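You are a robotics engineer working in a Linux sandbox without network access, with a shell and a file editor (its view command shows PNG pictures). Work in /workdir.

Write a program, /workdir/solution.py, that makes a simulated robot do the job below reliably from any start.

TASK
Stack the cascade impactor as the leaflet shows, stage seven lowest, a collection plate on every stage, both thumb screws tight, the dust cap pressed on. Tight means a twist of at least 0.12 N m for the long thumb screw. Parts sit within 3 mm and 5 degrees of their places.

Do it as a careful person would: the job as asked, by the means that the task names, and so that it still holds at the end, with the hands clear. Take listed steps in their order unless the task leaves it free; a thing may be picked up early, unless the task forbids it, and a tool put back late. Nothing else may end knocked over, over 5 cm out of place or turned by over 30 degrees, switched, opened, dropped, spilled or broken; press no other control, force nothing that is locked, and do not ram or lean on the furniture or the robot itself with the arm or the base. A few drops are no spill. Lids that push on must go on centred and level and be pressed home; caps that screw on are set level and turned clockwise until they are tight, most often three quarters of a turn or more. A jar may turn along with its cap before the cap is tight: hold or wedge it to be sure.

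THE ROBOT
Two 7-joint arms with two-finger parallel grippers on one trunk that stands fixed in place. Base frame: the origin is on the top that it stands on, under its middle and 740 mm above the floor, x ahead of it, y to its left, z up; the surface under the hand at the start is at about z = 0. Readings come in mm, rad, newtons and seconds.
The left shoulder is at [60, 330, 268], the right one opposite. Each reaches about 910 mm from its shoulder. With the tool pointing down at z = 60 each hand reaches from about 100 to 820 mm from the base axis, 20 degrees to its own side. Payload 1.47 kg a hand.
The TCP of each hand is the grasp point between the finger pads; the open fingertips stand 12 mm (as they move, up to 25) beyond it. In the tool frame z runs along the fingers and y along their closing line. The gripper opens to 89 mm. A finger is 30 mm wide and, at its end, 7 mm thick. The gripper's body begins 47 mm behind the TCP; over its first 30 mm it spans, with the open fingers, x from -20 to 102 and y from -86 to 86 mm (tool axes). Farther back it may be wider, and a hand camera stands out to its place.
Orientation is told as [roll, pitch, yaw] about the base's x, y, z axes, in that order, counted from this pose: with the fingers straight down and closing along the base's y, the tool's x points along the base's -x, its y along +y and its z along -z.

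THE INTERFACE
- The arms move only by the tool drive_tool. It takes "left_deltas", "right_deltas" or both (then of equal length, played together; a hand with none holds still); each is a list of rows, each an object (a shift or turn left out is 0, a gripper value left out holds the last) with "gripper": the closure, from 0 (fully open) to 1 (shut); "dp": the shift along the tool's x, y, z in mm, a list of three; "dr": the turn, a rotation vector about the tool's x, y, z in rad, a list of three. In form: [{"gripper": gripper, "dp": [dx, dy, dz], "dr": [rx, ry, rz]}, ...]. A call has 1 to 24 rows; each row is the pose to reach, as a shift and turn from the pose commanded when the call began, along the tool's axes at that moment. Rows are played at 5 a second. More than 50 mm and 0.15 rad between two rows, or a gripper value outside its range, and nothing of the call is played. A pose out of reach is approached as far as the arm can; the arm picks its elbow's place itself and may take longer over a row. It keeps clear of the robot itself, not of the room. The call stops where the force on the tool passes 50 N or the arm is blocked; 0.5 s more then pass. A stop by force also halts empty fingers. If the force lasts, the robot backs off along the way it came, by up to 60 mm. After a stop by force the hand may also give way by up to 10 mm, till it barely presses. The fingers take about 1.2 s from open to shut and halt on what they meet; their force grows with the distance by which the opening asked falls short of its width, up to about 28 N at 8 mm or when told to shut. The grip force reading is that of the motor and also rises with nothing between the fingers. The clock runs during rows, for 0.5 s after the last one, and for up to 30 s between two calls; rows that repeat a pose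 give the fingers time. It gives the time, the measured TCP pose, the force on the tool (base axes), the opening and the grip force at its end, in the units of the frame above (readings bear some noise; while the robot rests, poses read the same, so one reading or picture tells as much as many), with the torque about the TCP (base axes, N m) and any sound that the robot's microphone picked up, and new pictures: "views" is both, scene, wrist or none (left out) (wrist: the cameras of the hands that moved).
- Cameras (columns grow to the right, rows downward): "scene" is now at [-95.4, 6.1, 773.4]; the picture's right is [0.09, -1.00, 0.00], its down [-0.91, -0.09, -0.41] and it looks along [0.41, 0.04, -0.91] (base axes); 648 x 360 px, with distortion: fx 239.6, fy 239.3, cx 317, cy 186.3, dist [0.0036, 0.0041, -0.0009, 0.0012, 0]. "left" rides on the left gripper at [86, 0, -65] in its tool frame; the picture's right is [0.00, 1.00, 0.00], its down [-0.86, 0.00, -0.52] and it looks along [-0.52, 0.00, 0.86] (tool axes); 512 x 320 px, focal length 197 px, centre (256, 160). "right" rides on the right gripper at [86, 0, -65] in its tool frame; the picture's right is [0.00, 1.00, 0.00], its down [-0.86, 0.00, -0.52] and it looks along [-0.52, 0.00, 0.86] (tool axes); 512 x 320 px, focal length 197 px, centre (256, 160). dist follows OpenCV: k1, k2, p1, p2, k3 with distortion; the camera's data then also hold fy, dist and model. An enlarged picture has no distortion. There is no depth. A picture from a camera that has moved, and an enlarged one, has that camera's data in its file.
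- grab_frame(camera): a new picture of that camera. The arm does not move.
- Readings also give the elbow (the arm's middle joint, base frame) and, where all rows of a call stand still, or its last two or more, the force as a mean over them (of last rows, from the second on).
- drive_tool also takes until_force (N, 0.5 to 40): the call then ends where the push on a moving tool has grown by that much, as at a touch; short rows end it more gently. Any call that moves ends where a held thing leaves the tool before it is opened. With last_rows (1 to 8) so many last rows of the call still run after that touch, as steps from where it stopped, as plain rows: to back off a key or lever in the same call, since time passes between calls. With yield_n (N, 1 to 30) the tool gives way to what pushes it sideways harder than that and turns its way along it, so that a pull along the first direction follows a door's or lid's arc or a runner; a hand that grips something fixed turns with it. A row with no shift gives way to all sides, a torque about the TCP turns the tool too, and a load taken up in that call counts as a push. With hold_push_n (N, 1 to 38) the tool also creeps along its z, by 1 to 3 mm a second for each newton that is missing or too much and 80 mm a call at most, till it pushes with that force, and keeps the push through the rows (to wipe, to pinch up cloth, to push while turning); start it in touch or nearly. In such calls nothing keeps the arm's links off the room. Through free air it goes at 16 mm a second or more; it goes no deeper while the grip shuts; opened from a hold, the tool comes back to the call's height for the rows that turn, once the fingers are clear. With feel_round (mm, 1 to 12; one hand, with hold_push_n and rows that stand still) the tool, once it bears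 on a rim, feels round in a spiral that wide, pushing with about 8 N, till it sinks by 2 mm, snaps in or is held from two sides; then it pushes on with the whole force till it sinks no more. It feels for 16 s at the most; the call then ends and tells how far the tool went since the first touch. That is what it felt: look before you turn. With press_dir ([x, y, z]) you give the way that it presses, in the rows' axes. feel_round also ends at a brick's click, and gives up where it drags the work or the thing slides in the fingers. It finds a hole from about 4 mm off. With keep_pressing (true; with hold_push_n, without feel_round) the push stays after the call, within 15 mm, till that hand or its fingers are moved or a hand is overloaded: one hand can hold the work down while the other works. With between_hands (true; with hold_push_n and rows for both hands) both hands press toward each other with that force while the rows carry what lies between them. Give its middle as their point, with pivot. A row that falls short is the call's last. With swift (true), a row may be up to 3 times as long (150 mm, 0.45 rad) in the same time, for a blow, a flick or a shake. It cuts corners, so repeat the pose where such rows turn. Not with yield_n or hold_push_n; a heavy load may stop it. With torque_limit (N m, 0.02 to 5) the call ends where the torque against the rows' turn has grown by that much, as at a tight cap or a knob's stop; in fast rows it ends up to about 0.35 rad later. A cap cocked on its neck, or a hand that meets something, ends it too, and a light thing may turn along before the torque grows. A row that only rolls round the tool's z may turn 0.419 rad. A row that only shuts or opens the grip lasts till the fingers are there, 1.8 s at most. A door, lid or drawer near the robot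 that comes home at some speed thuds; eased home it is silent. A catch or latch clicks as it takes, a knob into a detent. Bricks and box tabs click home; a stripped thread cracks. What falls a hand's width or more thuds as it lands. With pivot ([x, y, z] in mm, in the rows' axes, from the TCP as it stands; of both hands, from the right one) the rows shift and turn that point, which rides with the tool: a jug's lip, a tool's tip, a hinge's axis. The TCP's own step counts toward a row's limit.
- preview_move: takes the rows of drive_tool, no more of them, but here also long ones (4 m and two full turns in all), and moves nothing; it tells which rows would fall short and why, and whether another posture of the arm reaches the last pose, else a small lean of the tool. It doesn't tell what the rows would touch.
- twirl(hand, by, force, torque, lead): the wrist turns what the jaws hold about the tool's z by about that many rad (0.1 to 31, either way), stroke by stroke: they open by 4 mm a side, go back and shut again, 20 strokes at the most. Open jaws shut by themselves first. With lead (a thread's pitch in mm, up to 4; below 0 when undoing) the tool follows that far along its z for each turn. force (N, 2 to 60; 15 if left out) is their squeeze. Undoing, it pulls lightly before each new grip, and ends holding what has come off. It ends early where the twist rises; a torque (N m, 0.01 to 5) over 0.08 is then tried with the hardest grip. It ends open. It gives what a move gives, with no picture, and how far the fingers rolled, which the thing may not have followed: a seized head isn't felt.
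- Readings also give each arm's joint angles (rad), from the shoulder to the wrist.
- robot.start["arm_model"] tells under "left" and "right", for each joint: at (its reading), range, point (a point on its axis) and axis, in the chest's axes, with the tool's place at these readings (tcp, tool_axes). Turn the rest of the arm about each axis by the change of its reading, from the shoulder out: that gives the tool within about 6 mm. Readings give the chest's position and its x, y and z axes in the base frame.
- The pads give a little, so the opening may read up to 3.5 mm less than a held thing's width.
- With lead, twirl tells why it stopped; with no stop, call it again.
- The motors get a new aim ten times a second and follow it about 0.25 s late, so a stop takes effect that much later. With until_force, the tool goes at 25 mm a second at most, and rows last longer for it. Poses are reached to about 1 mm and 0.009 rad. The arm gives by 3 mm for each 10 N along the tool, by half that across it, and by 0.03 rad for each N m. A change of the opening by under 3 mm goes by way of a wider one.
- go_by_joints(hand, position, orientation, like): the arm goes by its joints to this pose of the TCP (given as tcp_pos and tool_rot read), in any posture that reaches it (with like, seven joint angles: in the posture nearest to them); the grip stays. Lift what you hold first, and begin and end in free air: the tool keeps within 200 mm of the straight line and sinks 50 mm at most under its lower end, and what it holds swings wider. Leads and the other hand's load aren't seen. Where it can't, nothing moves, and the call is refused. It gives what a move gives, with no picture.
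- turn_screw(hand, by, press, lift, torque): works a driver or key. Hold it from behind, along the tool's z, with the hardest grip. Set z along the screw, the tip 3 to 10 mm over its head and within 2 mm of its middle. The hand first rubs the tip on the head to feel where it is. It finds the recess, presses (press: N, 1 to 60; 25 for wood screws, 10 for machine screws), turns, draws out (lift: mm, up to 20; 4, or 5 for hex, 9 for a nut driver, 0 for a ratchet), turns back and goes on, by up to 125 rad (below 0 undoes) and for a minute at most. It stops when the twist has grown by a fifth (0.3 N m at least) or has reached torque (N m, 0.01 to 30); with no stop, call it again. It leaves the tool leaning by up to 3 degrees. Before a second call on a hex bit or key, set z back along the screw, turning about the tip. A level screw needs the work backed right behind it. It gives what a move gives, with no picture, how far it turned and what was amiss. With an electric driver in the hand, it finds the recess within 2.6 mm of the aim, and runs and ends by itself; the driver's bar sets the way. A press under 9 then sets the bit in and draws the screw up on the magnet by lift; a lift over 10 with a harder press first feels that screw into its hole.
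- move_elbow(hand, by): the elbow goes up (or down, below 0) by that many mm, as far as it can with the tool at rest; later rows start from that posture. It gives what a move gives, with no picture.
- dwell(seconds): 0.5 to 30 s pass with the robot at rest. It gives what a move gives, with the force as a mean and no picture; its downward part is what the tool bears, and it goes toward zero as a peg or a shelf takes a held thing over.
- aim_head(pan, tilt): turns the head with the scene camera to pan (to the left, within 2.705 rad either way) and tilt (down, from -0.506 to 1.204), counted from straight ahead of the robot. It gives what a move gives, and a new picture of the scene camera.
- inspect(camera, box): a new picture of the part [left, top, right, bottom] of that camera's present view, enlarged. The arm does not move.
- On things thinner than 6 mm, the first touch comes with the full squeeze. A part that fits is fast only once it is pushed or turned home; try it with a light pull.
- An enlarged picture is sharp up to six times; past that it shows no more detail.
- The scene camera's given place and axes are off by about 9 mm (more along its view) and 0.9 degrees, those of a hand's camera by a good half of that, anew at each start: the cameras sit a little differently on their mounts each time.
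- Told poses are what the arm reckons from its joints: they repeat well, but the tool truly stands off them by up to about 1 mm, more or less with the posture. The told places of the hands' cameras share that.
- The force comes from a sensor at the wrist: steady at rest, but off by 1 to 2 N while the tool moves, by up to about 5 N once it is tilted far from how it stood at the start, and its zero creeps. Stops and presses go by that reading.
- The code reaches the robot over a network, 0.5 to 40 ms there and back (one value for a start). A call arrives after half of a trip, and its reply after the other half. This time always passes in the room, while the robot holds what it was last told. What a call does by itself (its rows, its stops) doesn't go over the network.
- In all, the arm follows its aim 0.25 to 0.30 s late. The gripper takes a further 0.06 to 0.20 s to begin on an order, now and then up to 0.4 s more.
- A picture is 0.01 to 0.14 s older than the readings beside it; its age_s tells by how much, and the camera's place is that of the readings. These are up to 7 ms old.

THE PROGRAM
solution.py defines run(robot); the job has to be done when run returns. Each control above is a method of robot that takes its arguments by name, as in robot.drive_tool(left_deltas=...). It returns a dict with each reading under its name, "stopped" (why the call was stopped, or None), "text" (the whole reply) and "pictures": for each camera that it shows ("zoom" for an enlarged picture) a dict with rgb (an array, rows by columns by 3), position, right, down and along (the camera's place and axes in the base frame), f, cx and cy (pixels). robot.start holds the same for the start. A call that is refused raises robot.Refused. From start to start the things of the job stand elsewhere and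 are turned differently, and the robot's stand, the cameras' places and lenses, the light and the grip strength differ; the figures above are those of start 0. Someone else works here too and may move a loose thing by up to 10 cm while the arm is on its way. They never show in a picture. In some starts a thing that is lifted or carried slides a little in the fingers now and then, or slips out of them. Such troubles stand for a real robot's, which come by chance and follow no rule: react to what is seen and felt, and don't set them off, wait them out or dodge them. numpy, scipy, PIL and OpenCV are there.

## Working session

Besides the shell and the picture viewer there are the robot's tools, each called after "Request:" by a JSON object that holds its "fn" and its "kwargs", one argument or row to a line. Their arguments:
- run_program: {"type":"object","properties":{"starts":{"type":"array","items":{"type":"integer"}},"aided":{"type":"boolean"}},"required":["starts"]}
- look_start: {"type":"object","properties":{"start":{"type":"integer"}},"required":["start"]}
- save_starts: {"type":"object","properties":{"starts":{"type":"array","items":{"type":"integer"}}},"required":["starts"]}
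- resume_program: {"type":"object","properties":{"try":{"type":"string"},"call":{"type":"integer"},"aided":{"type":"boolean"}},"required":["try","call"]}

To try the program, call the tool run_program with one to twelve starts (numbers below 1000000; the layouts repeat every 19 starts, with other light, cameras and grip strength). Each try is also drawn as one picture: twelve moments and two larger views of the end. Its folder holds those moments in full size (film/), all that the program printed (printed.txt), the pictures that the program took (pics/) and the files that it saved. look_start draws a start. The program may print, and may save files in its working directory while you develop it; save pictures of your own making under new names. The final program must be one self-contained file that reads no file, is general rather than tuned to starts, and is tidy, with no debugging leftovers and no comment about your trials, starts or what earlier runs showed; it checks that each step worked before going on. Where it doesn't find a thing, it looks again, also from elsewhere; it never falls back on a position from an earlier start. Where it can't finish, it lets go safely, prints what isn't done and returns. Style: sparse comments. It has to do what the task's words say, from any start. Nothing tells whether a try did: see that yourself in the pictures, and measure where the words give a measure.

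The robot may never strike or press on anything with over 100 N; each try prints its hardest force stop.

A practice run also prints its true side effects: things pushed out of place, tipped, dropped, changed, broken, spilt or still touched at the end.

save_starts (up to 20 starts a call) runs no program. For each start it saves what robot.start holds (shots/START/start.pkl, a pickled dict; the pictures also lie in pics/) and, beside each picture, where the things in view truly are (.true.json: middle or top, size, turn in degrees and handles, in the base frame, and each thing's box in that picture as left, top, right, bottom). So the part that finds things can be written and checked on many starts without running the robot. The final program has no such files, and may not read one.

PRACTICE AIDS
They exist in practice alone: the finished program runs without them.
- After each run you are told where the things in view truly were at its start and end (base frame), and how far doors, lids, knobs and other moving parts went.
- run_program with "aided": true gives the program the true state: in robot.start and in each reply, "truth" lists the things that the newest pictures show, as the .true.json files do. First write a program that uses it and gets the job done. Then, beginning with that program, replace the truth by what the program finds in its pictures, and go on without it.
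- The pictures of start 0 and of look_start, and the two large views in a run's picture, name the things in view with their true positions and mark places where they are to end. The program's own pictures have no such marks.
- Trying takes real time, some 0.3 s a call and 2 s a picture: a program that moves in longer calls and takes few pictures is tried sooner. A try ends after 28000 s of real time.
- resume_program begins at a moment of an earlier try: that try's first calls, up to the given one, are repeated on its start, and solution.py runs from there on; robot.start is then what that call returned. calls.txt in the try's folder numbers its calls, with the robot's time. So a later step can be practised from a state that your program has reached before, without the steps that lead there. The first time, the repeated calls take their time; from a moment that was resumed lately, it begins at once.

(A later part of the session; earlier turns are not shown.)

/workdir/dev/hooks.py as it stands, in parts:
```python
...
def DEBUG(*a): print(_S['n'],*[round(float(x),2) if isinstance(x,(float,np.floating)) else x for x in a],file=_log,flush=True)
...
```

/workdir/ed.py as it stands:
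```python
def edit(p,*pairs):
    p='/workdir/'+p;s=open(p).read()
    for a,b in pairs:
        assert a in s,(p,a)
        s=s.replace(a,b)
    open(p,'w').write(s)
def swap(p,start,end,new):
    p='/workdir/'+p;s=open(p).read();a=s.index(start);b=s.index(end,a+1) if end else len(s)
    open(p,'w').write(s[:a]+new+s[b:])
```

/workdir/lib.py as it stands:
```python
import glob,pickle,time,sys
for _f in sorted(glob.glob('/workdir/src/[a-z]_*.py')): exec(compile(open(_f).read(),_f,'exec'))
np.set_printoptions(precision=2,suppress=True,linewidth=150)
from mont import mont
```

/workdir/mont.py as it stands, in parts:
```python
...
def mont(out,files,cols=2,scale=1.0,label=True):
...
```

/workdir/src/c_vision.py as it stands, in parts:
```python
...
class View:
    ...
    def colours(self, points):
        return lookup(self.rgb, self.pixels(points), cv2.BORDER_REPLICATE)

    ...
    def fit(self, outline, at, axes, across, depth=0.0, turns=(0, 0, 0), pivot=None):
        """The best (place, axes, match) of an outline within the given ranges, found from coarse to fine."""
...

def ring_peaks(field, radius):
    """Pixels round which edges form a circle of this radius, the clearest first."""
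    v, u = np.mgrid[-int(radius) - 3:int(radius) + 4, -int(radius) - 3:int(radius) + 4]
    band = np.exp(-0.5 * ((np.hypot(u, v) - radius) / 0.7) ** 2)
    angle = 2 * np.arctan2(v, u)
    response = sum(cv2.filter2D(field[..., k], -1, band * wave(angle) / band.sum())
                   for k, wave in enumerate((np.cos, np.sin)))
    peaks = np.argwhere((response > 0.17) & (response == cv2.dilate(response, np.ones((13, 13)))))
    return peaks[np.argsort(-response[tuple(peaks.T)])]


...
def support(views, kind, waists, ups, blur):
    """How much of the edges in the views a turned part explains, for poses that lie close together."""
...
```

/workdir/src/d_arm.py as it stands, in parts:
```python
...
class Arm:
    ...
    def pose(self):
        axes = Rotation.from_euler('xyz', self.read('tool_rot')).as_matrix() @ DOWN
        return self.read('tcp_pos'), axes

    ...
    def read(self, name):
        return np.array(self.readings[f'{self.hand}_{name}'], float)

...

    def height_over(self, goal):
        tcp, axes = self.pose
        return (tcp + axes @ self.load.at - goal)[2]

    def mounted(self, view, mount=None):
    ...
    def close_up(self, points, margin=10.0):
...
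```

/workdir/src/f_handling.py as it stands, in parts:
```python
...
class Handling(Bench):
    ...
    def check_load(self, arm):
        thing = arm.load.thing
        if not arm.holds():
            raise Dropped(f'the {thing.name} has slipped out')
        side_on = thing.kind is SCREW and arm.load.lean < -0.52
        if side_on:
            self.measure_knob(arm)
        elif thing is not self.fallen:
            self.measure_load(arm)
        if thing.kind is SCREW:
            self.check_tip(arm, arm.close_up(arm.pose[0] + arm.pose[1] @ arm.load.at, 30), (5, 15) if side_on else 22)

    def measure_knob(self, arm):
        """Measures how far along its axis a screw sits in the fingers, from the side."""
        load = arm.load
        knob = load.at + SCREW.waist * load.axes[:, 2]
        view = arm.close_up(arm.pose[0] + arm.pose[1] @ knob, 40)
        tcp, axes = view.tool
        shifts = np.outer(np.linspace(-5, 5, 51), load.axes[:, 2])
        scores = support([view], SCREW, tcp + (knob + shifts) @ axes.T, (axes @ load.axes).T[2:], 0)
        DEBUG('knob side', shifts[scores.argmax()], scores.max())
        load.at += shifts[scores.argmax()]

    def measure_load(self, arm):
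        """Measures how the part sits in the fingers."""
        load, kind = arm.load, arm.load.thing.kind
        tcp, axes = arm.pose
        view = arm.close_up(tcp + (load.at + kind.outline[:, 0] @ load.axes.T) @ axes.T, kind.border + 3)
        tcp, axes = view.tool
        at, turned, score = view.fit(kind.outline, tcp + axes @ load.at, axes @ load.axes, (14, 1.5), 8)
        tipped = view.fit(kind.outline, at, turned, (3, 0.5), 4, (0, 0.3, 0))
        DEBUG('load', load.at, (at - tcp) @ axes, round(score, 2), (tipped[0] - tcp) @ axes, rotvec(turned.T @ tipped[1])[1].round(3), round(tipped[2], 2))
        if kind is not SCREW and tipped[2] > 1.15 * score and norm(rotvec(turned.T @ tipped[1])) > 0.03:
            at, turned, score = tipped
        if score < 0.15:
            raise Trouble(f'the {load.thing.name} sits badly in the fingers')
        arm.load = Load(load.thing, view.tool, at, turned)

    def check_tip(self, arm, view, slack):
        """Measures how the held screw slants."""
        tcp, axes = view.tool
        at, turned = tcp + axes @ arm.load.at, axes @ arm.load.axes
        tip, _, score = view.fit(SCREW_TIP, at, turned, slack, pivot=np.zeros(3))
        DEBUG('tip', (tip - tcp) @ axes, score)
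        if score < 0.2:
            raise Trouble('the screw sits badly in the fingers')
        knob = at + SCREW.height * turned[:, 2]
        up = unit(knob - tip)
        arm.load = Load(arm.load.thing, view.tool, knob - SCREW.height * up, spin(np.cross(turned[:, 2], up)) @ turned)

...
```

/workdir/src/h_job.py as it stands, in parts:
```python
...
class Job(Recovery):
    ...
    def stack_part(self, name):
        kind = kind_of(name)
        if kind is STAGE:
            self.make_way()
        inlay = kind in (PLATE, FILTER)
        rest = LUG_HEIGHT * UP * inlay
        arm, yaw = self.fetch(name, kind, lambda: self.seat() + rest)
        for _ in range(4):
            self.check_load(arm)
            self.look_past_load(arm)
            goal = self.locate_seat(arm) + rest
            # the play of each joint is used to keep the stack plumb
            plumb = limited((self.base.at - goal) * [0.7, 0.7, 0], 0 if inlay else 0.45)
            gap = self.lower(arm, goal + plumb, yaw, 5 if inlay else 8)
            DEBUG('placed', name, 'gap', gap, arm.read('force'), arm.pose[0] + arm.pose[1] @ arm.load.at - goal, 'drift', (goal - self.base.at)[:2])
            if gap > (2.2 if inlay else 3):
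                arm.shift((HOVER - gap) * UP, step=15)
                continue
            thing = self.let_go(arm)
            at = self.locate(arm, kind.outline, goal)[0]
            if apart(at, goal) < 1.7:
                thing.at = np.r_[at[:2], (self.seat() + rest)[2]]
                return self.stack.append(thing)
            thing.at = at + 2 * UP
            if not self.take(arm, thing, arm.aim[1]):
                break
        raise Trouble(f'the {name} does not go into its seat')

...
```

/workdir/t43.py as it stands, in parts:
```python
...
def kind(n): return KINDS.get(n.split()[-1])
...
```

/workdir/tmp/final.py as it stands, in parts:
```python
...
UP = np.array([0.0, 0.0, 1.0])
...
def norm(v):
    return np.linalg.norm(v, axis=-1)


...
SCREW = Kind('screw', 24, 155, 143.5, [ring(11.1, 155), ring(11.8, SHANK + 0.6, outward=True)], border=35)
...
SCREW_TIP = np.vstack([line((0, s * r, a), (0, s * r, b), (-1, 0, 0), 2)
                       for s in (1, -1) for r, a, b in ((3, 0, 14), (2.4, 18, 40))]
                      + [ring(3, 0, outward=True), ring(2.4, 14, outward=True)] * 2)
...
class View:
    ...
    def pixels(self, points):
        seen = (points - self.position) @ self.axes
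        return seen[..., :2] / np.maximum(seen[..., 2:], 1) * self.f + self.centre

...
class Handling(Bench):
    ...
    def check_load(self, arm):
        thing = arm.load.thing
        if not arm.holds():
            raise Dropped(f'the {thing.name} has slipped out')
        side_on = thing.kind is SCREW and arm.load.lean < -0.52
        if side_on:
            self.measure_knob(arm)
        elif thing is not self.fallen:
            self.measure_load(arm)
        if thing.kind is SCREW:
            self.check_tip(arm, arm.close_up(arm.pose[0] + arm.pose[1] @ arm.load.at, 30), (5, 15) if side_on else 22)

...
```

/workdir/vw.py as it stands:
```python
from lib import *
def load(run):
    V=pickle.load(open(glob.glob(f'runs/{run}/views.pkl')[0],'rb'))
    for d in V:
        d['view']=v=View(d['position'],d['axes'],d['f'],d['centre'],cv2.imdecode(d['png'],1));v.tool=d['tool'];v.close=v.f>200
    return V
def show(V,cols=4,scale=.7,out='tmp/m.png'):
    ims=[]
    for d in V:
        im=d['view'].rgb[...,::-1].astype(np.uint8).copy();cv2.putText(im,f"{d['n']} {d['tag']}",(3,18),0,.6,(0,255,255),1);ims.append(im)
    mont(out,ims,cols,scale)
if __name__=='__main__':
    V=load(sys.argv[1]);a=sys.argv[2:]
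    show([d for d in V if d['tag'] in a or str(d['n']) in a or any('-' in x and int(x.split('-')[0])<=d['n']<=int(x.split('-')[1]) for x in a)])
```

Request:
{"fn": "run_program", "kwargs": {
  "starts": [209,210,212,214,215,217,220,69,71,73],
  "aided": true
}}

```text
start 209: the program ran to its end; ended at 155 s after 105 calls; force stops 0; side effects: none; picture: runs/035_start209/film.png
truly, at the start (base frame, mm): impactor base middle [274.0, 152.0, 38.0], turned -141.0 degrees; backup filter middle [224.0, -42.0, 5.0], turned 58.0 degrees; black jet stage middle [424.0, 207.0, 11.0], turned 10.0 degrees; collection plate middle [45.0, 236.0, 5.0], turned 32.0 degrees; purple jet stage middle [387.0, 61.0, 11.0], turned -44.0 degrees; collection plate middle [138.0, -143.0, 5.0], turned 95.0 degrees; blue jet stage middle [429.0, 472.0, 11.0], turned 144.0 degrees; collection plate middle [254.0, 285.0, 5.0], turned 144.0 degrees; green jet stage middle [350.0, -39.0, 11.0], turned -2.0 degrees; collection plate middle [110.0, 0.0, 5.0], turned -145.0 degrees; yellow jet stage middle [675.0, 303.0, 11.0], turned 86.0 degrees; collection plate middle [95.0, 183.0, 5.0], turned -157.0 degrees; orange jet stage middle [597.0, 479.0, 11.0], turned 103.0 degrees; collection plate middle [63.0, -68.0, 5.0], turned -26.0 degrees; red jet stage middle [598.0, 233.0, 11.0], turned -133.0 degrees; collection plate middle [139.0, 75.0, 5.0], turned -140.0 degrees
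truly, at the end (base frame, mm): impactor base middle [274.0, 152.0, 38.0], turned -141.0 degrees; backup filter middle [224.0, -42.0, 5.0], turned 58.0 degrees; black jet stage middle [273.0, 154.0, 45.0], turned 10.0 degrees; collection plate middle [45.0, 236.0, 5.0], turned 32.0 degrees; purple jet stage middle [451.0, 22.0, 11.0], turned -42.0 degrees; collection plate middle [138.0, -143.0, 5.0], turned 95.0 degrees; blue jet stage middle [429.0, 472.0, 11.0], turned 144.0 degrees; collection plate middle [254.0, 285.0, 5.0], turned 144.0 degrees; green jet stage middle [350.0, -39.0, 11.0], turned -2.0 degrees; collection plate middle [110.0, 0.0, 5.0], turned -145.0 degrees; collection plate middle [95.0, 183.0, 5.0], turned -157.0 degrees; collection plate middle [63.0, -68.0, 5.0], turned -26.0 degrees; red jet stage middle [598.0, 233.0, 11.0], turned -133.0 degrees; collection plate middle [139.0, 75.0, 5.0], turned -140.0 degrees; inlet cone middle [369.0, 315.0, 31.0], turned 174.0 degrees; clamp yoke middle [305.0, 412.0, 6.0], turned -128.0 degrees
purple stage: no hand gets at the purple stage
purple stage: no hand gets at the purple stage
purple stage: no hand gets at the purple stage
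purple stage: no hand gets at the purple stage
purple stage: no hand gets at the purple stage
purple stage: no hand gets at the purple stage
 FAIL gave up after six attempts
cpu 71

start 210: the program ran to its end; ended at 814 s after 544 calls; force stops 0; side effects: none; picture: runs/035_start210/film.png
truly, at the start (base frame, mm): impactor base middle [196.0, 150.0, 38.0], turned 135.0 degrees; backup filter middle [115.0, 62.0, 5.0], turned -46.0 degrees; black jet stage middle [405.0, 231.0, 11.0], turned 36.0 degrees; collection plate middle [256.0, 263.0, 5.0], turned 74.0 degrees; purple jet stage middle [313.0, 204.0, 11.0], turned -54.0 degrees; collection plate middle [296.0, -104.0, 5.0], turned 46.0 degrees; blue jet stage middle [469.0, 446.0, 11.0], turned 46.0 degrees; collection plate middle [-43.0, 73.0, 5.0], turned 128.0 degrees; green jet stage middle [620.0, 424.0, 11.0], turned -138.0 degrees; collection plate middle [70.0, 120.0, 5.0], turned 13.0 degrees; yellow jet stage middle [327.0, 348.0, 11.0], turned 25.0 degrees; collection plate middle [14.0, -224.0, 5.0], turned -68.0 degrees; orange jet stage middle [465.0, 324.0, 11.0], turned -110.0 degrees; collection plate middle [154.0, -37.0, 5.0], turned -71.0 degrees; red jet stage middle [549.0, 379.0, 11.0], turned 69.0 degrees; collection plate middle [538.0, 187.0, 5.0], turned -4.0 degrees
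truly, at the end (base frame, mm): impactor base middle [196.0, 150.0, 38.0], turned 135.0 degrees; backup filter middle [115.0, 62.0, 5.0], turned -46.0 degrees; black jet stage middle [197.0, 152.0, 45.0], turned 63.0 degrees; collection plate middle [256.0, 263.0, 5.0], turned 74.0 degrees; purple jet stage middle [198.0, 152.0, 63.0], turned -53.0 degrees; collection plate middle [296.0, -104.0, 5.0], turned 46.0 degrees; blue jet stage middle [197.0, 151.0, 81.0], turned 34.0 degrees; collection plate middle [-43.0, 73.0, 5.0], turned 128.0 degrees; green jet stage middle [198.0, 151.0, 99.0], turned 151.0 degrees; collection plate middle [70.0, 120.0, 5.0], turned 13.0 degrees; yellow jet stage middle [197.0, 151.0, 117.0], turned -35.0 degrees; collection plate middle [14.0, -224.0, 5.0], turned -68.0 degrees; orange jet stage middle [198.0, 152.0, 135.0], turned -143.0 degrees; collection plate middle [154.0, -37.0, 5.0], turned -71.0 degrees; red jet stage middle [198.0, 151.0, 153.0], turned 9.0 degrees; collection plate middle [538.0, 187.0, 5.0], turned -4.0 degrees

screw SETUP Blocked('no hand gets at the screw')
screw None/86screw: no hand gets there
 None/87screw: no hand gets there
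 None/83screw: no hand gets there
 None/85screw: no hand gets there
 None/85screw: no hand gets there
 None/87screw: no hand gets there
 FAIL gave up after six attempts
cpu 192

start 212: the program ran to its end; ended at 1348 s after 954 calls; force stops 0; side effects: none; picture: runs/035_start212/film.png
truly, at the start (base frame, mm): impactor base middle [169.0, 130.0, 38.0], turned -122.0 degrees; backup filter middle [376.0, 50.0, 5.0], turned -76.0 degrees; black jet stage middle [305.0, 385.0, 11.0], turned 84.0 degrees; collection plate middle [254.0, -18.0, 5.0], turned 106.0 degrees; collection plate middle [240.0, -167.0, 5.0], turned 171.0 degrees; collection plate middle [353.0, -44.0, 5.0], turned -120.0 degrees; green jet stage middle [365.0, 248.0, 11.0], turned -149.0 degrees; collection plate middle [295.0, 77.0, 5.0], turned 74.0 degrees; yellow jet stage middle [182.0, 298.0, 11.0], turned 130.0 degrees; collection plate middle [117.0, -62.0, 5.0], turned 9.0 degrees; orange jet stage middle [334.0, 514.0, 11.0], turned 100.0 degrees; collection plate middle [230.0, -108.0, 5.0], turned -88.0 degrees; red jet stage middle [279.0, 310.0, 11.0], turned -90.0 degrees; collection plate middle [420.0, -176.0, 5.0], turned 94.0 degrees; inlet cone middle [375.0, 129.0, 31.0], turned -153.0 degrees; clamp yoke middle [392.0, 385.0, 6.0], turned 88.0 degrees
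truly, at the end (base frame, mm): impactor base middle [133.0, 67.0, 38.0], turned -119.0 degrees; backup filter middle [376.0, 50.0, 5.0], turned -76.0 degrees; black jet stage middle [131.0, 68.0, 45.0], turned -32.0 degrees; collection plate middle [254.0, -18.0, 5.0], turned 106.0 degrees; purple jet stage middle [131.0, 67.0, 63.0], turned 105.0 degrees; collection plate middle [240.0, -167.0, 5.0], turned 171.0 degrees; blue jet stage middle [131.0, 67.0, 81.0], turned 150.0 degrees; collection plate middle [353.0, -44.0, 5.0], turned -120.0 degrees; green jet stage middle [131.0, 68.0, 99.0], turned -143.0 degrees; collection plate middle [295.0, 77.0, 5.0], turned 74.0 degrees; yellow jet stage middle [131.0, 68.0, 117.0], turned 93.0 degrees; collection plate middle [117.0, -62.0, 5.0], turned 9.0 degrees; orange jet stage middle [131.0, 69.0, 135.0], turned 63.0 degrees; collection plate middle [230.0, -108.0, 5.0], turned -88.0 degrees; red jet stage middle [131.0, 69.0, 153.0], turned -81.0 degrees; collection plate middle [420.0, -176.0, 5.0], turned 94.0 degrees

screw None/86
screw SETUP Blocked('no hand gets at the screw')screw: the screw does not find its post
screw: the screw does not go through the yoke
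screw: the screw does not find its post
screw: the screw has slipped out
 None/None None/Nonescrew: the screw is nowhere to be seen
 None/None None/None None/None None/Nonescrew: the screw is nowhere to be seen
 FAIL gave up after six attempts
cpu 306

start 214: the program ran to its end; ended at 588 s after 416 calls; force stops 0; side effects: none; picture: runs/035_start214/film.png
truly, at the start (base frame, mm): impactor base middle [202.0, -53.0, 38.0], turned -93.0 degrees; backup filter middle [380.0, -108.0, 5.0], turned -163.0 degrees; black jet stage middle [295.0, 215.0, 11.0], turned 28.0 degrees; collection plate middle [94.0, -209.0, 5.0], turned 149.0 degrees; purple jet stage middle [196.0, 253.0, 11.0], turned -74.0 degrees; blue jet stage middle [171.0, 390.0, 11.0], turned 21.0 degrees; collection plate middle [358.0, -351.0, 5.0], turned -127.0 degrees; green jet stage middle [418.0, 103.0, 11.0], turned 90.0 degrees; collection plate middle [212.0, -252.0, 5.0], turned -108.0 degrees; yellow jet stage middle [91.0, 147.0, 11.0], turned -155.0 degrees; collection plate middle [58.0, -122.0, 5.0], turned -96.0 degrees; orange jet stage middle [384.0, 280.0, 11.0], turned 87.0 degrees; collection plate middle [254.0, -394.0, 5.0], turned 167.0 degrees; red jet stage middle [225.0, 100.0, 11.0], turned -80.0 degrees; collection plate middle [190.0, -331.0, 5.0], turned 3.0 degrees; inlet cone middle [503.0, 130.0, 31.0], turned 43.0 degrees
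truly, at the end (base frame, mm): impactor base middle [202.0, -53.0, 38.0], turned -93.0 degrees; backup filter middle [380.0, -108.0, 5.0], turned -163.0 degrees; black jet stage middle [200.0, -53.0, 45.0], turned 43.0 degrees; collection plate middle [94.0, -209.0, 5.0], turned 149.0 degrees; purple jet stage middle [200.0, -53.0, 63.0], turned -30.0 degrees; blue jet stage middle [200.0, -53.0, 81.0], turned -60.0 degrees; collection plate middle [358.0, -351.0, 5.0], turned -127.0 degrees; green jet stage middle [200.0, -53.0, 99.0], turned 150.0 degrees; collection plate middle [212.0, -252.0, 5.0], turned -108.0 degrees; yellow jet stage middle [200.0, -53.0, 117.0], turned -139.0 degrees; collection plate middle [58.0, -122.0, 5.0], turned -96.0 degrees; orange jet stage middle [200.0, -53.0, 135.0], turned 27.0 degrees; collection plate middle [254.0, -394.0, 5.0], turned 167.0 degrees; red jet stage middle [200.0, -53.0, 153.0], turned -50.0 degrees; collection plate middle [190.0, -331.0, 5.0], turned 3.0 degrees; inlet cone middle [200.0, -53.0, 191.0], turned 47.0 degrees
blue stage: the blue stage has slipped out
 0/0yellow stage: the yellow stage has slipped out
 0/0yoke: the yoke has slipped out
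yoke: no hand gets at the yoke
yoke: no hand gets at the yoke
yoke: no hand gets at the yoke
yoke: no hand gets at the yoke
yoke: no hand gets at the yoke
 FAIL gave up after six attempts
cpu 131

start 215: the program ran to its end; ended at 635 s after 470 calls; force stops 0; side effects: ci screw1 is still touched; picture: runs/035_start215/film.png
truly, at the start (base frame, mm): impactor base middle [338.0, -305.0, 38.0], turned -51.0 degrees; backup filter middle [677.0, -371.0, 5.0], turned -177.0 degrees; black jet stage middle [199.0, -87.0, 11.0], turned -45.0 degrees; collection plate middle [426.0, -72.0, 5.0], turned -39.0 degrees; purple jet stage middle [200.0, -187.0, 11.0], turned 53.0 degrees; collection plate middle [480.0, -391.0, 5.0], turned 148.0 degrees; blue jet stage middle [185.0, 74.0, 11.0], turned -20.0 degrees; collection plate middle [463.0, -470.0, 5.0], turned 116.0 degrees; green jet stage middle [371.0, -124.0, 11.0], turned -153.0 degrees; collection plate middle [250.0, -472.0, 5.0], turned -98.0 degrees; yellow jet stage middle [0.0, -144.0, 11.0], turned 117.0 degrees; collection plate middle [556.0, -353.0, 5.0], turned -66.0 degrees; orange jet stage middle [106.0, -34.0, 11.0], turned -106.0 degrees; collection plate middle [672.0, -491.0, 5.0], turned 19.0 degrees; red jet stage middle [198.0, -376.0, 11.0], turned -88.0 degrees; collection plate middle [340.0, -514.0, 5.0], turned 172.0 degrees
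truly, at the end (base frame, mm): impactor base middle [338.0, -305.0, 38.0], turned -51.0 degrees; backup filter middle [677.0, -371.0, 5.0], turned -177.0 degrees; black jet stage middle [336.0, -307.0, 45.0], turned -150.0 degrees; collection plate middle [426.0, -72.0, 5.0], turned -39.0 degrees; purple jet stage middle [336.0, -308.0, 63.0], turned 53.0 degrees; blue jet stage middle [336.0, -308.0, 81.0], turned -102.0 degrees; collection plate middle [463.0, -470.0, 5.0], turned 116.0 degrees; green jet stage middle [336.0, -308.0, 99.0], turned 178.0 degrees; collection plate middle [250.0, -472.0, 5.0], turned -98.0 degrees; yellow jet stage middle [336.0, -308.0, 117.0], turned 118.0 degrees; collection plate middle [556.0, -353.0, 5.0], turned -66.0 degrees; orange jet stage middle [336.0, -308.0, 135.0], turned -167.0 degrees; collection plate middle [672.0, -491.0, 5.0], turned 19.0 degrees; red jet stage middle [336.0, -309.0, 153.0], turned -133.0 degrees; collection plate middle [340.0, -514.0, 5.0], turned 172.0 degrees; inlet cone middle [336.0, -309.0, 191.0], turned -28.0 degrees
orange stage: the orange stage has slipped out
 0/0
screw None/88screw: the screw sits badly in the fingers
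screw: the screw sits badly in the fingers
screw: the screw sits badly in the fingers
screw: the screw sits badly in the fingers
screw: the screw sits badly in the fingers
screw: the screw sits badly in the fingers
 FAIL gave up after six attempts
cpu 103

start 217: the program ran to its end; ended at 1048 s after 726 calls; force stops 0; side effects: none; picture: runs/035_start217/film.png
truly, at the start (base frame, mm): impactor base middle [175.0, 354.0, 38.0], turned 89.0 degrees; backup filter middle [178.0, 173.0, 5.0], turned 145.0 degrees; black jet stage middle [362.0, 683.0, 11.0], turned -96.0 degrees; collection plate middle [80.0, -61.0, 5.0], turned -153.0 degrees; collection plate middle [164.0, -23.0, 5.0], turned -27.0 degrees; collection plate middle [299.0, -126.0, 5.0], turned -120.0 degrees; green jet stage middle [360.0, 183.0, 11.0], turned 178.0 degrees; collection plate middle [77.0, -205.0, 5.0], turned 124.0 degrees; yellow jet stage middle [76.0, 543.0, 11.0], turned -60.0 degrees; collection plate middle [286.0, 6.0, 5.0], turned -54.0 degrees; collection plate middle [67.0, 183.0, 5.0], turned -170.0 degrees; red jet stage middle [252.0, 155.0, 11.0], turned 175.0 degrees; collection plate middle [355.0, 55.0, 5.0], turned 25.0 degrees; inlet cone middle [368.0, 543.0, 31.0], turned 23.0 degrees; clamp yoke middle [352.0, 385.0, 6.0], turned 152.0 degrees; long thumb screw middle [156.0, -133.0, 86.0], turned -82.0 degrees
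truly, at the end (base frame, mm): impactor base middle [208.0, 332.0, 38.0], turned 89.0 degrees; backup filter middle [178.0, 173.0, 5.0], turned 145.0 degrees; black jet stage middle [211.0, 333.0, 45.0], turned 114.0 degrees; collection plate middle [80.0, -61.0, 5.0], turned -153.0 degrees; purple jet stage middle [211.0, 333.0, 63.0], turned -46.0 degrees; collection plate middle [164.0, -23.0, 5.0], turned -27.0 degrees; blue jet stage middle [211.0, 333.0, 81.0], turned 51.0 degrees; collection plate middle [299.0, -126.0, 5.0], turned -120.0 degrees; green jet stage middle [211.0, 333.0, 99.0], turned 162.0 degrees; collection plate middle [77.0, -205.0, 5.0], turned 124.0 degrees; yellow jet stage middle [211.0, 334.0, 117.0], turned -150.0 degrees; collection plate middle [286.0, 6.0, 5.0], turned -54.0 degrees; orange jet stage middle [211.0, 333.0, 135.0], turned -108.0 degrees; collection plate middle [67.0, 183.0, 5.0], turned -170.0 degrees; red jet stage middle [211.0, 333.0, 153.0], turned -110.0 degrees; collection plate middle [355.0, 55.0, 5.0], turned 25.0 degrees

screw None/86
screw SETUP Trouble('the screw could not be taken up') DONE
cpu 220

start 220: the program ran to its end; ended at 775 s after 507 calls; force stops 0; side effects: ci screw1 is still touched; picture: runs/035_start220/film.png
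truly, at the start (base frame, mm): impactor base middle [322.0, 229.0, 38.0], turned -142.0 degrees; backup filter middle [134.0, 264.0, 5.0], turned 131.0 degrees; black jet stage middle [466.0, 532.0, 11.0], turned 74.0 degrees; collection plate middle [85.0, 149.0, 5.0], turned -168.0 degrees; purple jet stage middle [447.0, 420.0, 11.0], turned 39.0 degrees; collection plate middle [243.0, 297.0, 5.0], turned -28.0 degrees; blue jet stage middle [606.0, 255.0, 11.0], turned 163.0 degrees; collection plate middle [286.0, 56.0, 5.0], turned -122.0 degrees; green jet stage middle [474.0, 314.0, 11.0], turned -24.0 degrees; collection plate middle [356.0, -36.0, 5.0], turned -77.0 degrees; yellow jet stage middle [275.0, 391.0, 11.0], turned -127.0 degrees; collection plate middle [390.0, 36.0, 5.0], turned -94.0 degrees; orange jet stage middle [598.0, 491.0, 11.0], turned 7.0 degrees; collection plate middle [-48.0, 103.0, 5.0], turned -128.0 degrees; red jet stage middle [471.0, 121.0, 11.0], turned 117.0 degrees; collection plate middle [218.0, 100.0, 5.0], turned 22.0 degrees
truly, at the end (base frame, mm): impactor base middle [322.0, 229.0, 38.0], turned -142.0 degrees; backup filter middle [134.0, 264.0, 5.0], turned 131.0 degrees; black jet stage middle [320.0, 231.0, 45.0], turned 44.0 degrees; collection plate middle [85.0, 149.0, 5.0], turned -168.0 degrees; purple jet stage middle [320.0, 231.0, 63.0], turned 11.0 degrees; collection plate middle [243.0, 297.0, 5.0], turned -28.0 degrees; blue jet stage middle [320.0, 230.0, 81.0], turned 148.0 degrees; collection plate middle [286.0, 56.0, 5.0], turned -122.0 degrees; green jet stage middle [320.0, 230.0, 99.0], turned -69.0 degrees; collection plate middle [356.0, -36.0, 5.0], turned -77.0 degrees;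 yellow jet stage middle [320.0, 230.0, 117.0], turned -141.0 degrees; collection plate middle [390.0, 36.0, 5.0], turned -94.0 degrees; orange jet stage middle [320.0, 231.0, 135.0], turned -24.0 degrees; collection plate middle [-48.0, 103.0, 5.0], turned -128.0 degrees; red jet stage middle [320.0, 230.0, 153.0], turned 102.0 degrees; collection plate middle [218.0, 100.0, 5.0], turned 22.0 degrees
purple stage: the purple stage has slipped out
 0/0yoke: the yoke has slipped out

screw SETUP Dropped('the screw has slipped out')
screw None/90screw: the screw sits badly in the fingers
screw: the screw sits badly in the fingers
screw: the screw sits badly in the fingers
screw: the screw sits badly in the fingers
screw: the screw sits badly in the fingers
screw: the screw sits badly in the fingers
 FAIL gave up after six attempts
cpu 165

start 69: the program ran to its end; ended at 763 s after 520 calls; force stops 0; side effects: ci screw0 is still touched; picture: runs/035_start69/film.png
truly, at the start (base frame, mm): impactor base middle [342.0, 209.0, 38.0], turned -157.0 degrees; backup filter middle [166.0, 211.0, 5.0], turned -57.0 degrees; black jet stage middle [250.0, 479.0, 11.0], turned -139.0 degrees; purple jet stage middle [263.0, 379.0, 11.0], turned -52.0 degrees; collection plate middle [134.0, 21.0, 5.0], turned -44.0 degrees; blue jet stage middle [524.0, 542.0, 11.0], turned 19.0 degrees; collection plate middle [-42.0, 126.0, 5.0], turned -68.0 degrees; green jet stage middle [614.0, 302.0, 11.0], turned -87.0 degrees; collection plate middle [528.0, 128.0, 5.0], turned -122.0 degrees; yellow jet stage middle [437.0, 351.0, 11.0], turned 133.0 degrees; collection plate middle [227.0, 74.0, 5.0], turned 82.0 degrees; orange jet stage middle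 [712.0, 261.0, 11.0], turned 113.0 degrees; collection plate middle [265.0, 1.0, 5.0], turned 97.0 degrees; red jet stage middle [429.0, 65.0, 11.0], turned 69.0 degrees; collection plate middle [132.0, 112.0, 5.0], turned -142.0 degrees; inlet cone middle [585.0, 421.0, 31.0], turned -172.0 degrees
truly, at the end (base frame, mm): impactor base middle [342.0, 209.0, 38.0], turned -157.0 degrees; backup filter middle [166.0, 211.0, 5.0], turned -57.0 degrees; black jet stage middle [341.0, 210.0, 45.0], turned 161.0 degrees; purple jet stage middle [341.0, 210.0, 63.0], turned -38.0 degrees; collection plate middle [134.0, 21.0, 5.0], turned -44.0 degrees; blue jet stage middle [341.0, 209.0, 81.0], turned -42.0 degrees; collection plate middle [-42.0, 126.0, 5.0], turned -68.0 degrees; green jet stage middle [340.0, 209.0, 99.0], turned -117.0 degrees; collection plate middle [528.0, 128.0, 5.0], turned -122.0 degrees; yellow jet stage middle [340.0, 209.0, 117.0], turned 103.0 degrees; collection plate middle [227.0, 74.0, 5.0], turned 82.0 degrees; orange jet stage middle [340.0, 210.0, 135.0], turned 38.0 degrees; collection plate middle [265.0, 1.0, 5.0], turned 97.0 degrees; red jet stage middle [340.0, 209.0, 153.0], turned 113.0 degrees; collection plate middle [132.0, 112.0, 5.0], turned -142.0 degrees; inlet cone middle [340.0, 210.0, 191.0], turned 143.0 degrees
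yoke: the yoke has slipped out

screw None/87
screw None/85screw: the screw sits badly in the fingers
screw: the screw sits badly in the fingers
screw: the screw sits badly in the fingers
screw: the screw sits badly in the fingers
screw: the screw sits badly in the fingers
screw: the screw sits badly in the fingers
 FAIL gave up after six attempts
cpu 134

start 71: the program ran to its end; ended at 1073 s after 758 calls; force stops 0; side effects: none; picture: runs/035_start71/film.png
truly, at the start (base frame, mm): impactor base middle [284.0, -354.0, 38.0], turned 176.0 degrees; backup filter middle [671.0, -378.0, 5.0], turned -121.0 degrees; black jet stage middle [181.0, -226.0, 11.0], turned 135.0 degrees; collection plate middle [473.0, -505.0, 5.0], turned 123.0 degrees; purple jet stage middle [265.0, -7.0, 11.0], turned -8.0 degrees; collection plate middle [491.0, -395.0, 5.0], turned -102.0 degrees; blue jet stage middle [-96.0, -121.0, 11.0], turned -137.0 degrees; collection plate middle [708.0, -460.0, 5.0], turned -83.0 degrees; green jet stage middle [484.0, -163.0, 11.0], turned 107.0 degrees; collection plate middle [559.0, -451.0, 5.0], turned -12.0 degrees; yellow jet stage middle [85.0, -167.0, 11.0], turned 69.0 degrees; collection plate middle [399.0, -702.0, 5.0], turned 60.0 degrees; orange jet stage middle [121.0, -7.0, 11.0], turned -130.0 degrees; collection plate middle [453.0, -599.0, 5.0], turned -9.0 degrees; red jet stage middle [223.0, -112.0, 11.0], turned 27.0 degrees; collection plate middle [615.0, -280.0, 5.0], turned 23.0 degrees
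truly, at the end (base frame, mm): impactor base middle [284.0, -354.0, 38.0], turned 176.0 degrees; backup filter middle [671.0, -378.0, 5.0], turned -121.0 degrees; black jet stage middle [284.0, -352.0, 45.0], turned -150.0 degrees; collection plate middle [473.0, -505.0, 5.0], turned 123.0 degrees; purple jet stage middle [284.0, -352.0, 63.0], turned -7.0 degrees; collection plate middle [491.0, -395.0, 5.0], turned -102.0 degrees; blue jet stage middle [285.0, -352.0, 81.0], turned 103.0 degrees; collection plate middle [708.0, -460.0, 5.0], turned -83.0 degrees; green jet stage middle [285.0, -352.0, 99.0], turned 77.0 degrees; collection plate middle [559.0, -451.0, 5.0], turned -12.0 degrees; yellow jet stage middle [285.0, -352.0, 117.0], turned 35.0 degrees; collection plate middle [399.0, -702.0, 5.0], turned 60.0 degrees; orange jet stage middle [285.0, -352.0, 135.0], turned -170.0 degrees; collection plate middle [453.0, -599.0, 5.0], turned -9.0 degrees; red jet stage middle [285.0, -352.0, 153.0], turned -33.0 degrees; collection plate middle [615.0, -280.0, 5.0], turned 23.0 degrees
yellow stage: the yellow stage has slipped out
 0/0
screw None/87screw: no hand gets there
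 None/86screw: no hand gets there
 None/87screw: no hand gets there

screw SETUP Trouble('the screw is nowhere to be seen') None/86screw: no hand gets there
 None/86screw: no hand gets there
 None/87screw: no hand gets there
 None/87screw: no hand gets there
 None/87screw: no hand gets there
 None/87screw: no hand gets there
 FAIL gave up after six attempts
cpu 239

start 73: the program ran to its end; ended at 782 s after 507 calls; force stops 0; side effects: none; picture: runs/035_start73/film.png
truly, at the start (base frame, mm): impactor base middle [235.0, 123.0, 38.0], turned -136.0 degrees; backup filter middle [131.0, 185.0, 5.0], turned -85.0 degrees; black jet stage middle [461.0, 334.0, 11.0], turned -150.0 degrees; collection plate middle [257.0, 297.0, 5.0], turned 36.0 degrees; purple jet stage middle [285.0, 23.0, 11.0], turned 97.0 degrees; collection plate middle [181.0, 255.0, 5.0], turned -47.0 degrees; blue jet stage middle [647.0, 397.0, 11.0], turned -3.0 degrees; collection plate middle [295.0, -102.0, 5.0], turned -90.0 degrees; green jet stage middle [395.0, 9.0, 11.0], turned -46.0 degrees; collection plate middle [458.0, 145.0, 5.0], turned 83.0 degrees; yellow jet stage middle [600.0, 482.0, 11.0], turned -12.0 degrees; collection plate middle [91.0, 41.0, 5.0], turned -168.0 degrees; orange jet stage middle [582.0, 279.0, 11.0], turned -76.0 degrees; collection plate middle [375.0, 167.0, 5.0], turned -146.0 degrees; red jet stage middle [368.0, 295.0, 11.0], turned 164.0 degrees; collection plate middle [174.0, -59.0, 5.0], turned -128.0 degrees
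truly, at the end (base frame, mm): impactor base middle [235.0, 122.0, 38.0], turned -136.0 degrees; backup filter middle [131.0, 185.0, 5.0], turned -85.0 degrees; black jet stage middle [233.0, 124.0, 45.0], turned 105.0 degrees; collection plate middle [257.0, 297.0, 5.0], turned 36.0 degrees; purple jet stage middle [233.0, 124.0, 63.0], turned 68.0 degrees; collection plate middle [181.0, 255.0, 5.0], turned -47.0 degrees; blue jet stage middle [233.0, 124.0, 81.0], turned -34.0 degrees; collection plate middle [295.0, -102.0, 5.0], turned -90.0 degrees; green jet stage middle [234.0, 123.0, 99.0], turned -16.0 degrees; collection plate middle [458.0, 145.0, 5.0], turned 83.0 degrees; yellow jet stage middle [233.0, 123.0, 117.0], turned -72.0 degrees; collection plate middle [91.0, 41.0, 5.0], turned -168.0 degrees; orange jet stage middle [233.0, 123.0, 135.0], turned -121.0 degrees; collection plate middle [375.0, 167.0, 5.0], turned -146.0 degrees; red jet stage middle [233.0, 124.0, 153.0], turned 123.0 degrees; collection plate middle [174.0, -59.0, 5.0], turned -128.0 degrees

screw None/87
screw None/86screw: the screw has slipped out
 None/86screw: the screw sits badly in the fingers
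screw: the screw sits badly in the fingers
 DONE
cpu 111
```

```bash
cd /workdir; for s in 215 220 69 73; do echo "#### $s"; grep -E 'righting|tip|knob side|hole|post|TROUBLE|yoke -?[0-9]' runs/035_start$s/debug.txt | cut -c1-90 | awk '/righting/{p=1} p' | head -$([ $s = 69 ] && echo 14 || ([ $s = 73 ] && echo 32 || echo 6)); done; cat > t45.py <<'E'
from vw import *
ims=[]
for r in ('215','220','69','73'):
    V=[d for d in load('035_start'+r) if d['tag'] in('check_load','measure_knob') and d['load'][0]=='screw']
    ns=[int(l.split()[0]) for l in open(f'runs/035_start{r}/debug.txt') if 'sits badly' in l][0]
    for d in V:
        if d['n'] in (ns,ns-1):
            v=d['view'];im=v.rgb.astype(np.uint8).copy()
            tcp,ax=d['tool'];p=v.pixels(tcp+ax@d['load'][1]);cv2.circle(im,tuple(int(x) for x in p),3,(255,0,0),1)
            cv2.putText(im,f"{r} {d['n']}",(5,15),0,.5,(255,255,0));ims.append(im[...,::-1])
mont('tmp/m.png',ims,4,.6)
E
python3 t45.py
```

```text
#### 215
432 righting right 2.29 11 0.9 -0.64 [ 0.48  0.59 -0.38  2.08 -0.95  0.89  2.44]
444 knob side [-0.6 -0.  -0.8] 0.35
445 tip [ 76.2    1.44 139.73] 0.15
445 TROUBLE screw the screw sits badly in the fingers
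449 knob side [-0. -0. -0.] 0.36
450 tip [ 76.2    1.45 139.73] 0.15
#### 220
441 righting right 2.83 9 1.02 -0.55 [ 1.57  0.81 -0.32  1.69 -0.04  1.66  2.85]
454 knob side [ 0.31 -0.    0.51] 0.3
455 tip [ 70.02   2.77 145.56] 0.11
455 TROUBLE screw the screw sits badly in the fingers
465 knob side [ 0.1  -0.    0.17] 0.24
466 tip [ 70.29   0.42 145.63] 0.11
#### 69
334 righting right 2.35 11 0.9 -0.63 [ 1.92  0.68 -0.53  1.96 -0.12  1.37  2.64]
351 knob side [-0.  0. -0.] 0.41
352 tip [ 77.57   2.49 140.92] 0.36
354 yoke 0.03 0.06
355 tip [ 77.54   2.55 140.89] 0.4
355 hole [395.8  234.24 203.  ] 0.31
363 yoke -0.01 0.06
367 post 70.68 [-0.2  0.2  0.8]
440 righting right 2.31 11 0.75 -0.74 [ 1.44  0.52 -0.1   2.02 -0.26  1.31  2.85]
453 knob side [1.48 0.   1.63] 0.31
454 tip [ 97.03  -0.13 126.78] 0.22
456 yoke -0.0 0.01
457 tip [ 97.48  -0.21 126.25] 0.17
457 TROUBLE screw the screw sits badly in the fingers
#### 73
302 righting left 3.22 11 0.75 -0.77 [ 0.32  0.78  0.32  1.62  0.26  1.36 -2.53]
311 knob side [-0.14  0.   -0.14] 0.28
312 tip [ 92.94  -3.79 127.33] 0.37
314 yoke 0.0 -0.0
315 tip [ 92.91  -3.94 127.21] 0.37
315 hole [275.66 166.24 203.  ] 0.39
328 yoke 0.0 -0.0
332 post 71.13 [ 0.2 -0.3  0.2]
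385 righting left 2.07 11 0.9 -0.61 [ 0.07  0.69  0.39  1.89  0.53  1.19 -2.47]
391 TROUBLE screw the screw has slipped out
416 righting left 2.07 11 0.9 -0.61 [ 0.06  0.69  0.38  1.9   0.54  1.18 -2.48]
428 knob side [-0.23  0.   -0.33] 0.22
429 tip [ 75.49   4.65 140.86] 0.17
429 TROUBLE screw the screw sits badly in the fingers
439 knob side [-0.  0. -0.] 0.23
440 tip [ 75.61   4.32 140.78] 0.2
440 TROUBLE screw the screw sits badly in the fingers
449 knob side [-0.11  0.   -0.16] 0.38
450 tip [ 75.79   1.17 140.4 ] 0.24
452 yoke 0.01 -0.01
453 tip [ 75.82   1.12 140.38] 0.38
453 hole [189.91  81.54 203.  ] 0.34
466 yoke -0.0 -0.01
470 post 71.23 [ 0.  -0.4  0. ]
```

View /workdir/tmp/m.png

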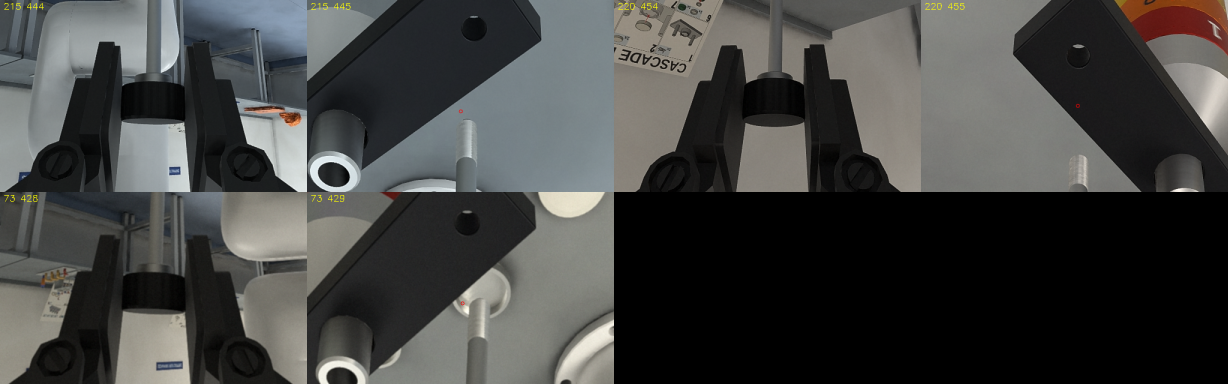

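```bash
cd /workdir && python3 - <<'E'
from ed import *
edit('src/c_vision.py',("""def ring_peaks(field, radius):""",'''def find_tip(view, at, axes, slack):
    """The place and the match of a held screw's tip; the thread is told from the shank by being lighter."""
    def merit(fit):
        thread, shank = view.colours(fit[0] + np.outer([4, 7, 10, 18, 21, 24], axes[:, 2])).reshape(2, -1).mean(1)
        return fit[2] * np.clip(thread / (shank + 1), 1, 1.3)

    return max((view.fit(SCREW_TIP, at + x * axes[:, 0], axes, (4, slack), pivot=np.zeros(3))
                for x in np.arange(4 - slack, slack, 7)), key=merit)[::2]


def ring_peaks(field, radius):'''))
E
cat > t48.py <<'E'
from vw import *
from multiprocessing import Pool
def f(r):
    out=[];V=load(r[5:])
    for k,d in enumerate(V):
        if d['tag']=='check_load' and d['load'][0]=='screw' and (V[k-1]['n']==d['n']-1 and V[k-1]['tag'] in('check_load','measure_load','measure_knob','set_aside')):
            v=d['view'];tcp,ax=d['tool'];at,tu=tcp+ax@d['load'][1],ax@d['load'][2]
            a,_,s=v.fit(SCREW_TIP,at,tu,22,pivot=np.zeros(3));b,s2=find_tip(v,at,tu,22)
            th,sh=v.colours(b+np.outer([4,7,10,18,21,24],tu[:,2])).reshape(2,-1).mean(1)
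            out.append((r[5:],d['n'],round(float(np.arcsin(d['load'][2][0,2])),2),((a-at)@tu)[:2],((b-at)@tu)[:2],round(s,2),round(s2,2),round(float(th/sh),2)))
    return out
if __name__=='__main__':
    with Pool(2) as p: R=sum(p.map(f,sorted(glob.glob('runs/03[45]*')+glob.glob('runs/027*'))),[])
    print(len(R),np.percentile([r[-1] for r in R],[0,5,25,50]))
    for r in R:
        if norm(r[3]-r[4])>.5 or r[-1]<1.1: print(*r)
E
OMP_NUM_THREADS=1 python3 t48.py
```

```text
94 [0.95 1.1  1.26 1.49]
034_start216 317 -0.64 [-2.69  0.49] [-13.27  -0.06] 0.28 0.27 1.21
034_start219 125 -0.83 [12.08 -0.24] [12.07 -0.26] 0.35 0.35 0.99
034_start219 140 -0.75 [-0.07  0.83] [-0.08  0.83] 0.3 0.3 1.07
034_start219 158 -0.75 [ 0.2 -0.5] [-12.05  -0.42] 0.27 0.25 1.4
034_start219 171 -0.75 [-0.22  0.67] [-12.21  -0.  ] 0.29 0.27 1.5
034_start61 363 -0.78 [17.93 -1.77] [ 4.08 -2.28] 0.29 0.28 2.24
034_start63 261 -0.75 [-0.12 -0.01] [-14.69   5.39] 0.24 0.22 1.25
034_start63 281 -0.75 [-0.01  0.17] [-0.02  0.17] 0.28 0.28 1.09
035_start220 486 -0.55 [ 2.63 21.67] [-13.68  17.69] 0.13 0.12 1.53
035_start220 496 -0.55 [-17.61  -0.3 ] [-14.26  17.7 ] 0.13 0.12 1.58
035_start220 506 -0.55 [21.98 -0.7 ] [-6.36 21.07] 0.14 0.12 1.71
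035_start73 429 -0.61 [14.27  4.36] [14.27  4.36] 0.25 0.25 0.99
035_start73 440 -0.61 [14.26  4.03] [1.57 4.3 ] 0.26 0.2 1.6
035_start73 450 -0.61 [14.07  0.89] [14.07  0.89] 0.32 0.32 0.95
```

```bash
cd /workdir && python3 - <<'E'
from ed import *
s=open('src/c_vision.py').read()
a=s.index('def find_tip');b=s.index('def ring_peaks')
open('src/c_vision.py','w').write(s[:a]+s[b:])
edit('src/f_handling.py',("""        tip, _, score = view.fit(SCREW_TIP, at, turned, slack, pivot=np.zeros(3))
""","""        fits = [view.fit(SCREW_TIP, at, turned, (reach, slack), pivot=np.zeros(3)) for reach in {slack, min(slack, 6)}]
        tip, _, score = max(fits, key=lambda fit: fit[2] / (1 + (norm(fit[0] - at) / 40) ** 2))
"""),("""        side_on = thing.kind is SCREW and arm.load.lean < -0.52
        if side_on:
""","""        if thing.kind is SCREW and arm.load.lean < -0.52:
"""),("""            self.check_tip(arm, arm.close_up(arm.pose[0] + arm.pose[1] @ arm.load.at, 30), (5, 15) if side_on else 22)
""","""            self.check_tip(arm, arm.close_up(arm.on_load(SCREW_TIP[:, 0]), 27), 22)
"""),("""        tcp, axes = arm.pose
        view = arm.close_up(tcp + (load.at + kind.outline[:, 0] @ load.axes.T) @ axes.T, kind.border + 3)
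""","""        view = arm.close_up(arm.on_load(kind.outline[:, 0]), kind.border + 3)
"""),("""        load = arm.load
        knob = load.at + SCREW.waist * load.axes[:, 2]
        view = arm.close_up(arm.pose[0] + arm.pose[1] @ knob, 40)
        tcp, axes = view.tool
        shifts = np.outer(np.linspace(-5, 5, 51), load.axes[:, 2])
        scores = support([view], SCREW, tcp + (knob + shifts) @ axes.T, (axes @ load.axes).T[2:], 0)
        DEBUG('knob side', shifts[scores.argmax()], scores.max())
        load.at += shifts[scores.argmax()]
""","""        view, up = arm.close_up(arm.on_load(SCREW.waist * UP), 40), arm.load.axes.T[2:]
        tcp, axes = view.tool
        tips = arm.load.at + np.linspace(-5, 5, 51)[:, None] * up
        arm.load.at = tips[support([view], SCREW, tcp + (tips + SCREW.waist * up) @ axes.T, up @ axes.T, 0).argmax()]
"""))
edit('src/d_arm.py',("""    def height_over(self, goal):
        tcp, axes = self.pose
        return (tcp + axes @ self.load.at - goal)[2]
""","""    def on_load(self, points):
        \"\"\"Where points of the held part are.\"\"\"
        tcp, axes = self.pose
        return tcp + (self.load.at + points @ self.load.axes.T) @ axes.T

    def height_over(self, goal):
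        return (self.on_load(np.zeros(3)) - goal)[2]
"""))
E
cat > t45.py <<'E'
from vw import *
ims=[]
for r in ('209','214'):
    ims.append(cv2.resize(cv2.imread(sorted(glob.glob(f'runs/035_start{r}/film/*'))[-1]),(512,320)))
    d=[d for d in load('035_start'+r) if d['f']<220][-1];ims.append(d['view'].rgb.astype(np.uint8)[...,::-1])
for r in ('210','71'):
    V=load('035_start'+r);k=[k for k,d in enumerate(V) if d['tag']=='look_round'][-1]
    ims.append([d for d in V[:k] if d['f']<220][-1]['view'].rgb.astype(np.uint8)[...,::-1])
mont('tmp/m.png',ims,3,.85)
E
python3 t45.py; grep -h ' round ' runs/035_start{210,71}/debug.txt | cut -c1-120 | sed -n '1p;8p'
```

```text
456 round [299.02 -62.61   8.  ] 3 [0.26] [293.25 -71.56  12.89] [0.99 0.14 0.06] [True, True, True]
470 round [ 415.04 -614.94    8.  ] 3 [0.33] [ 411.82 -606.73   12.59] [ 0.3  -0.95  0.04] [True, True, True]
```

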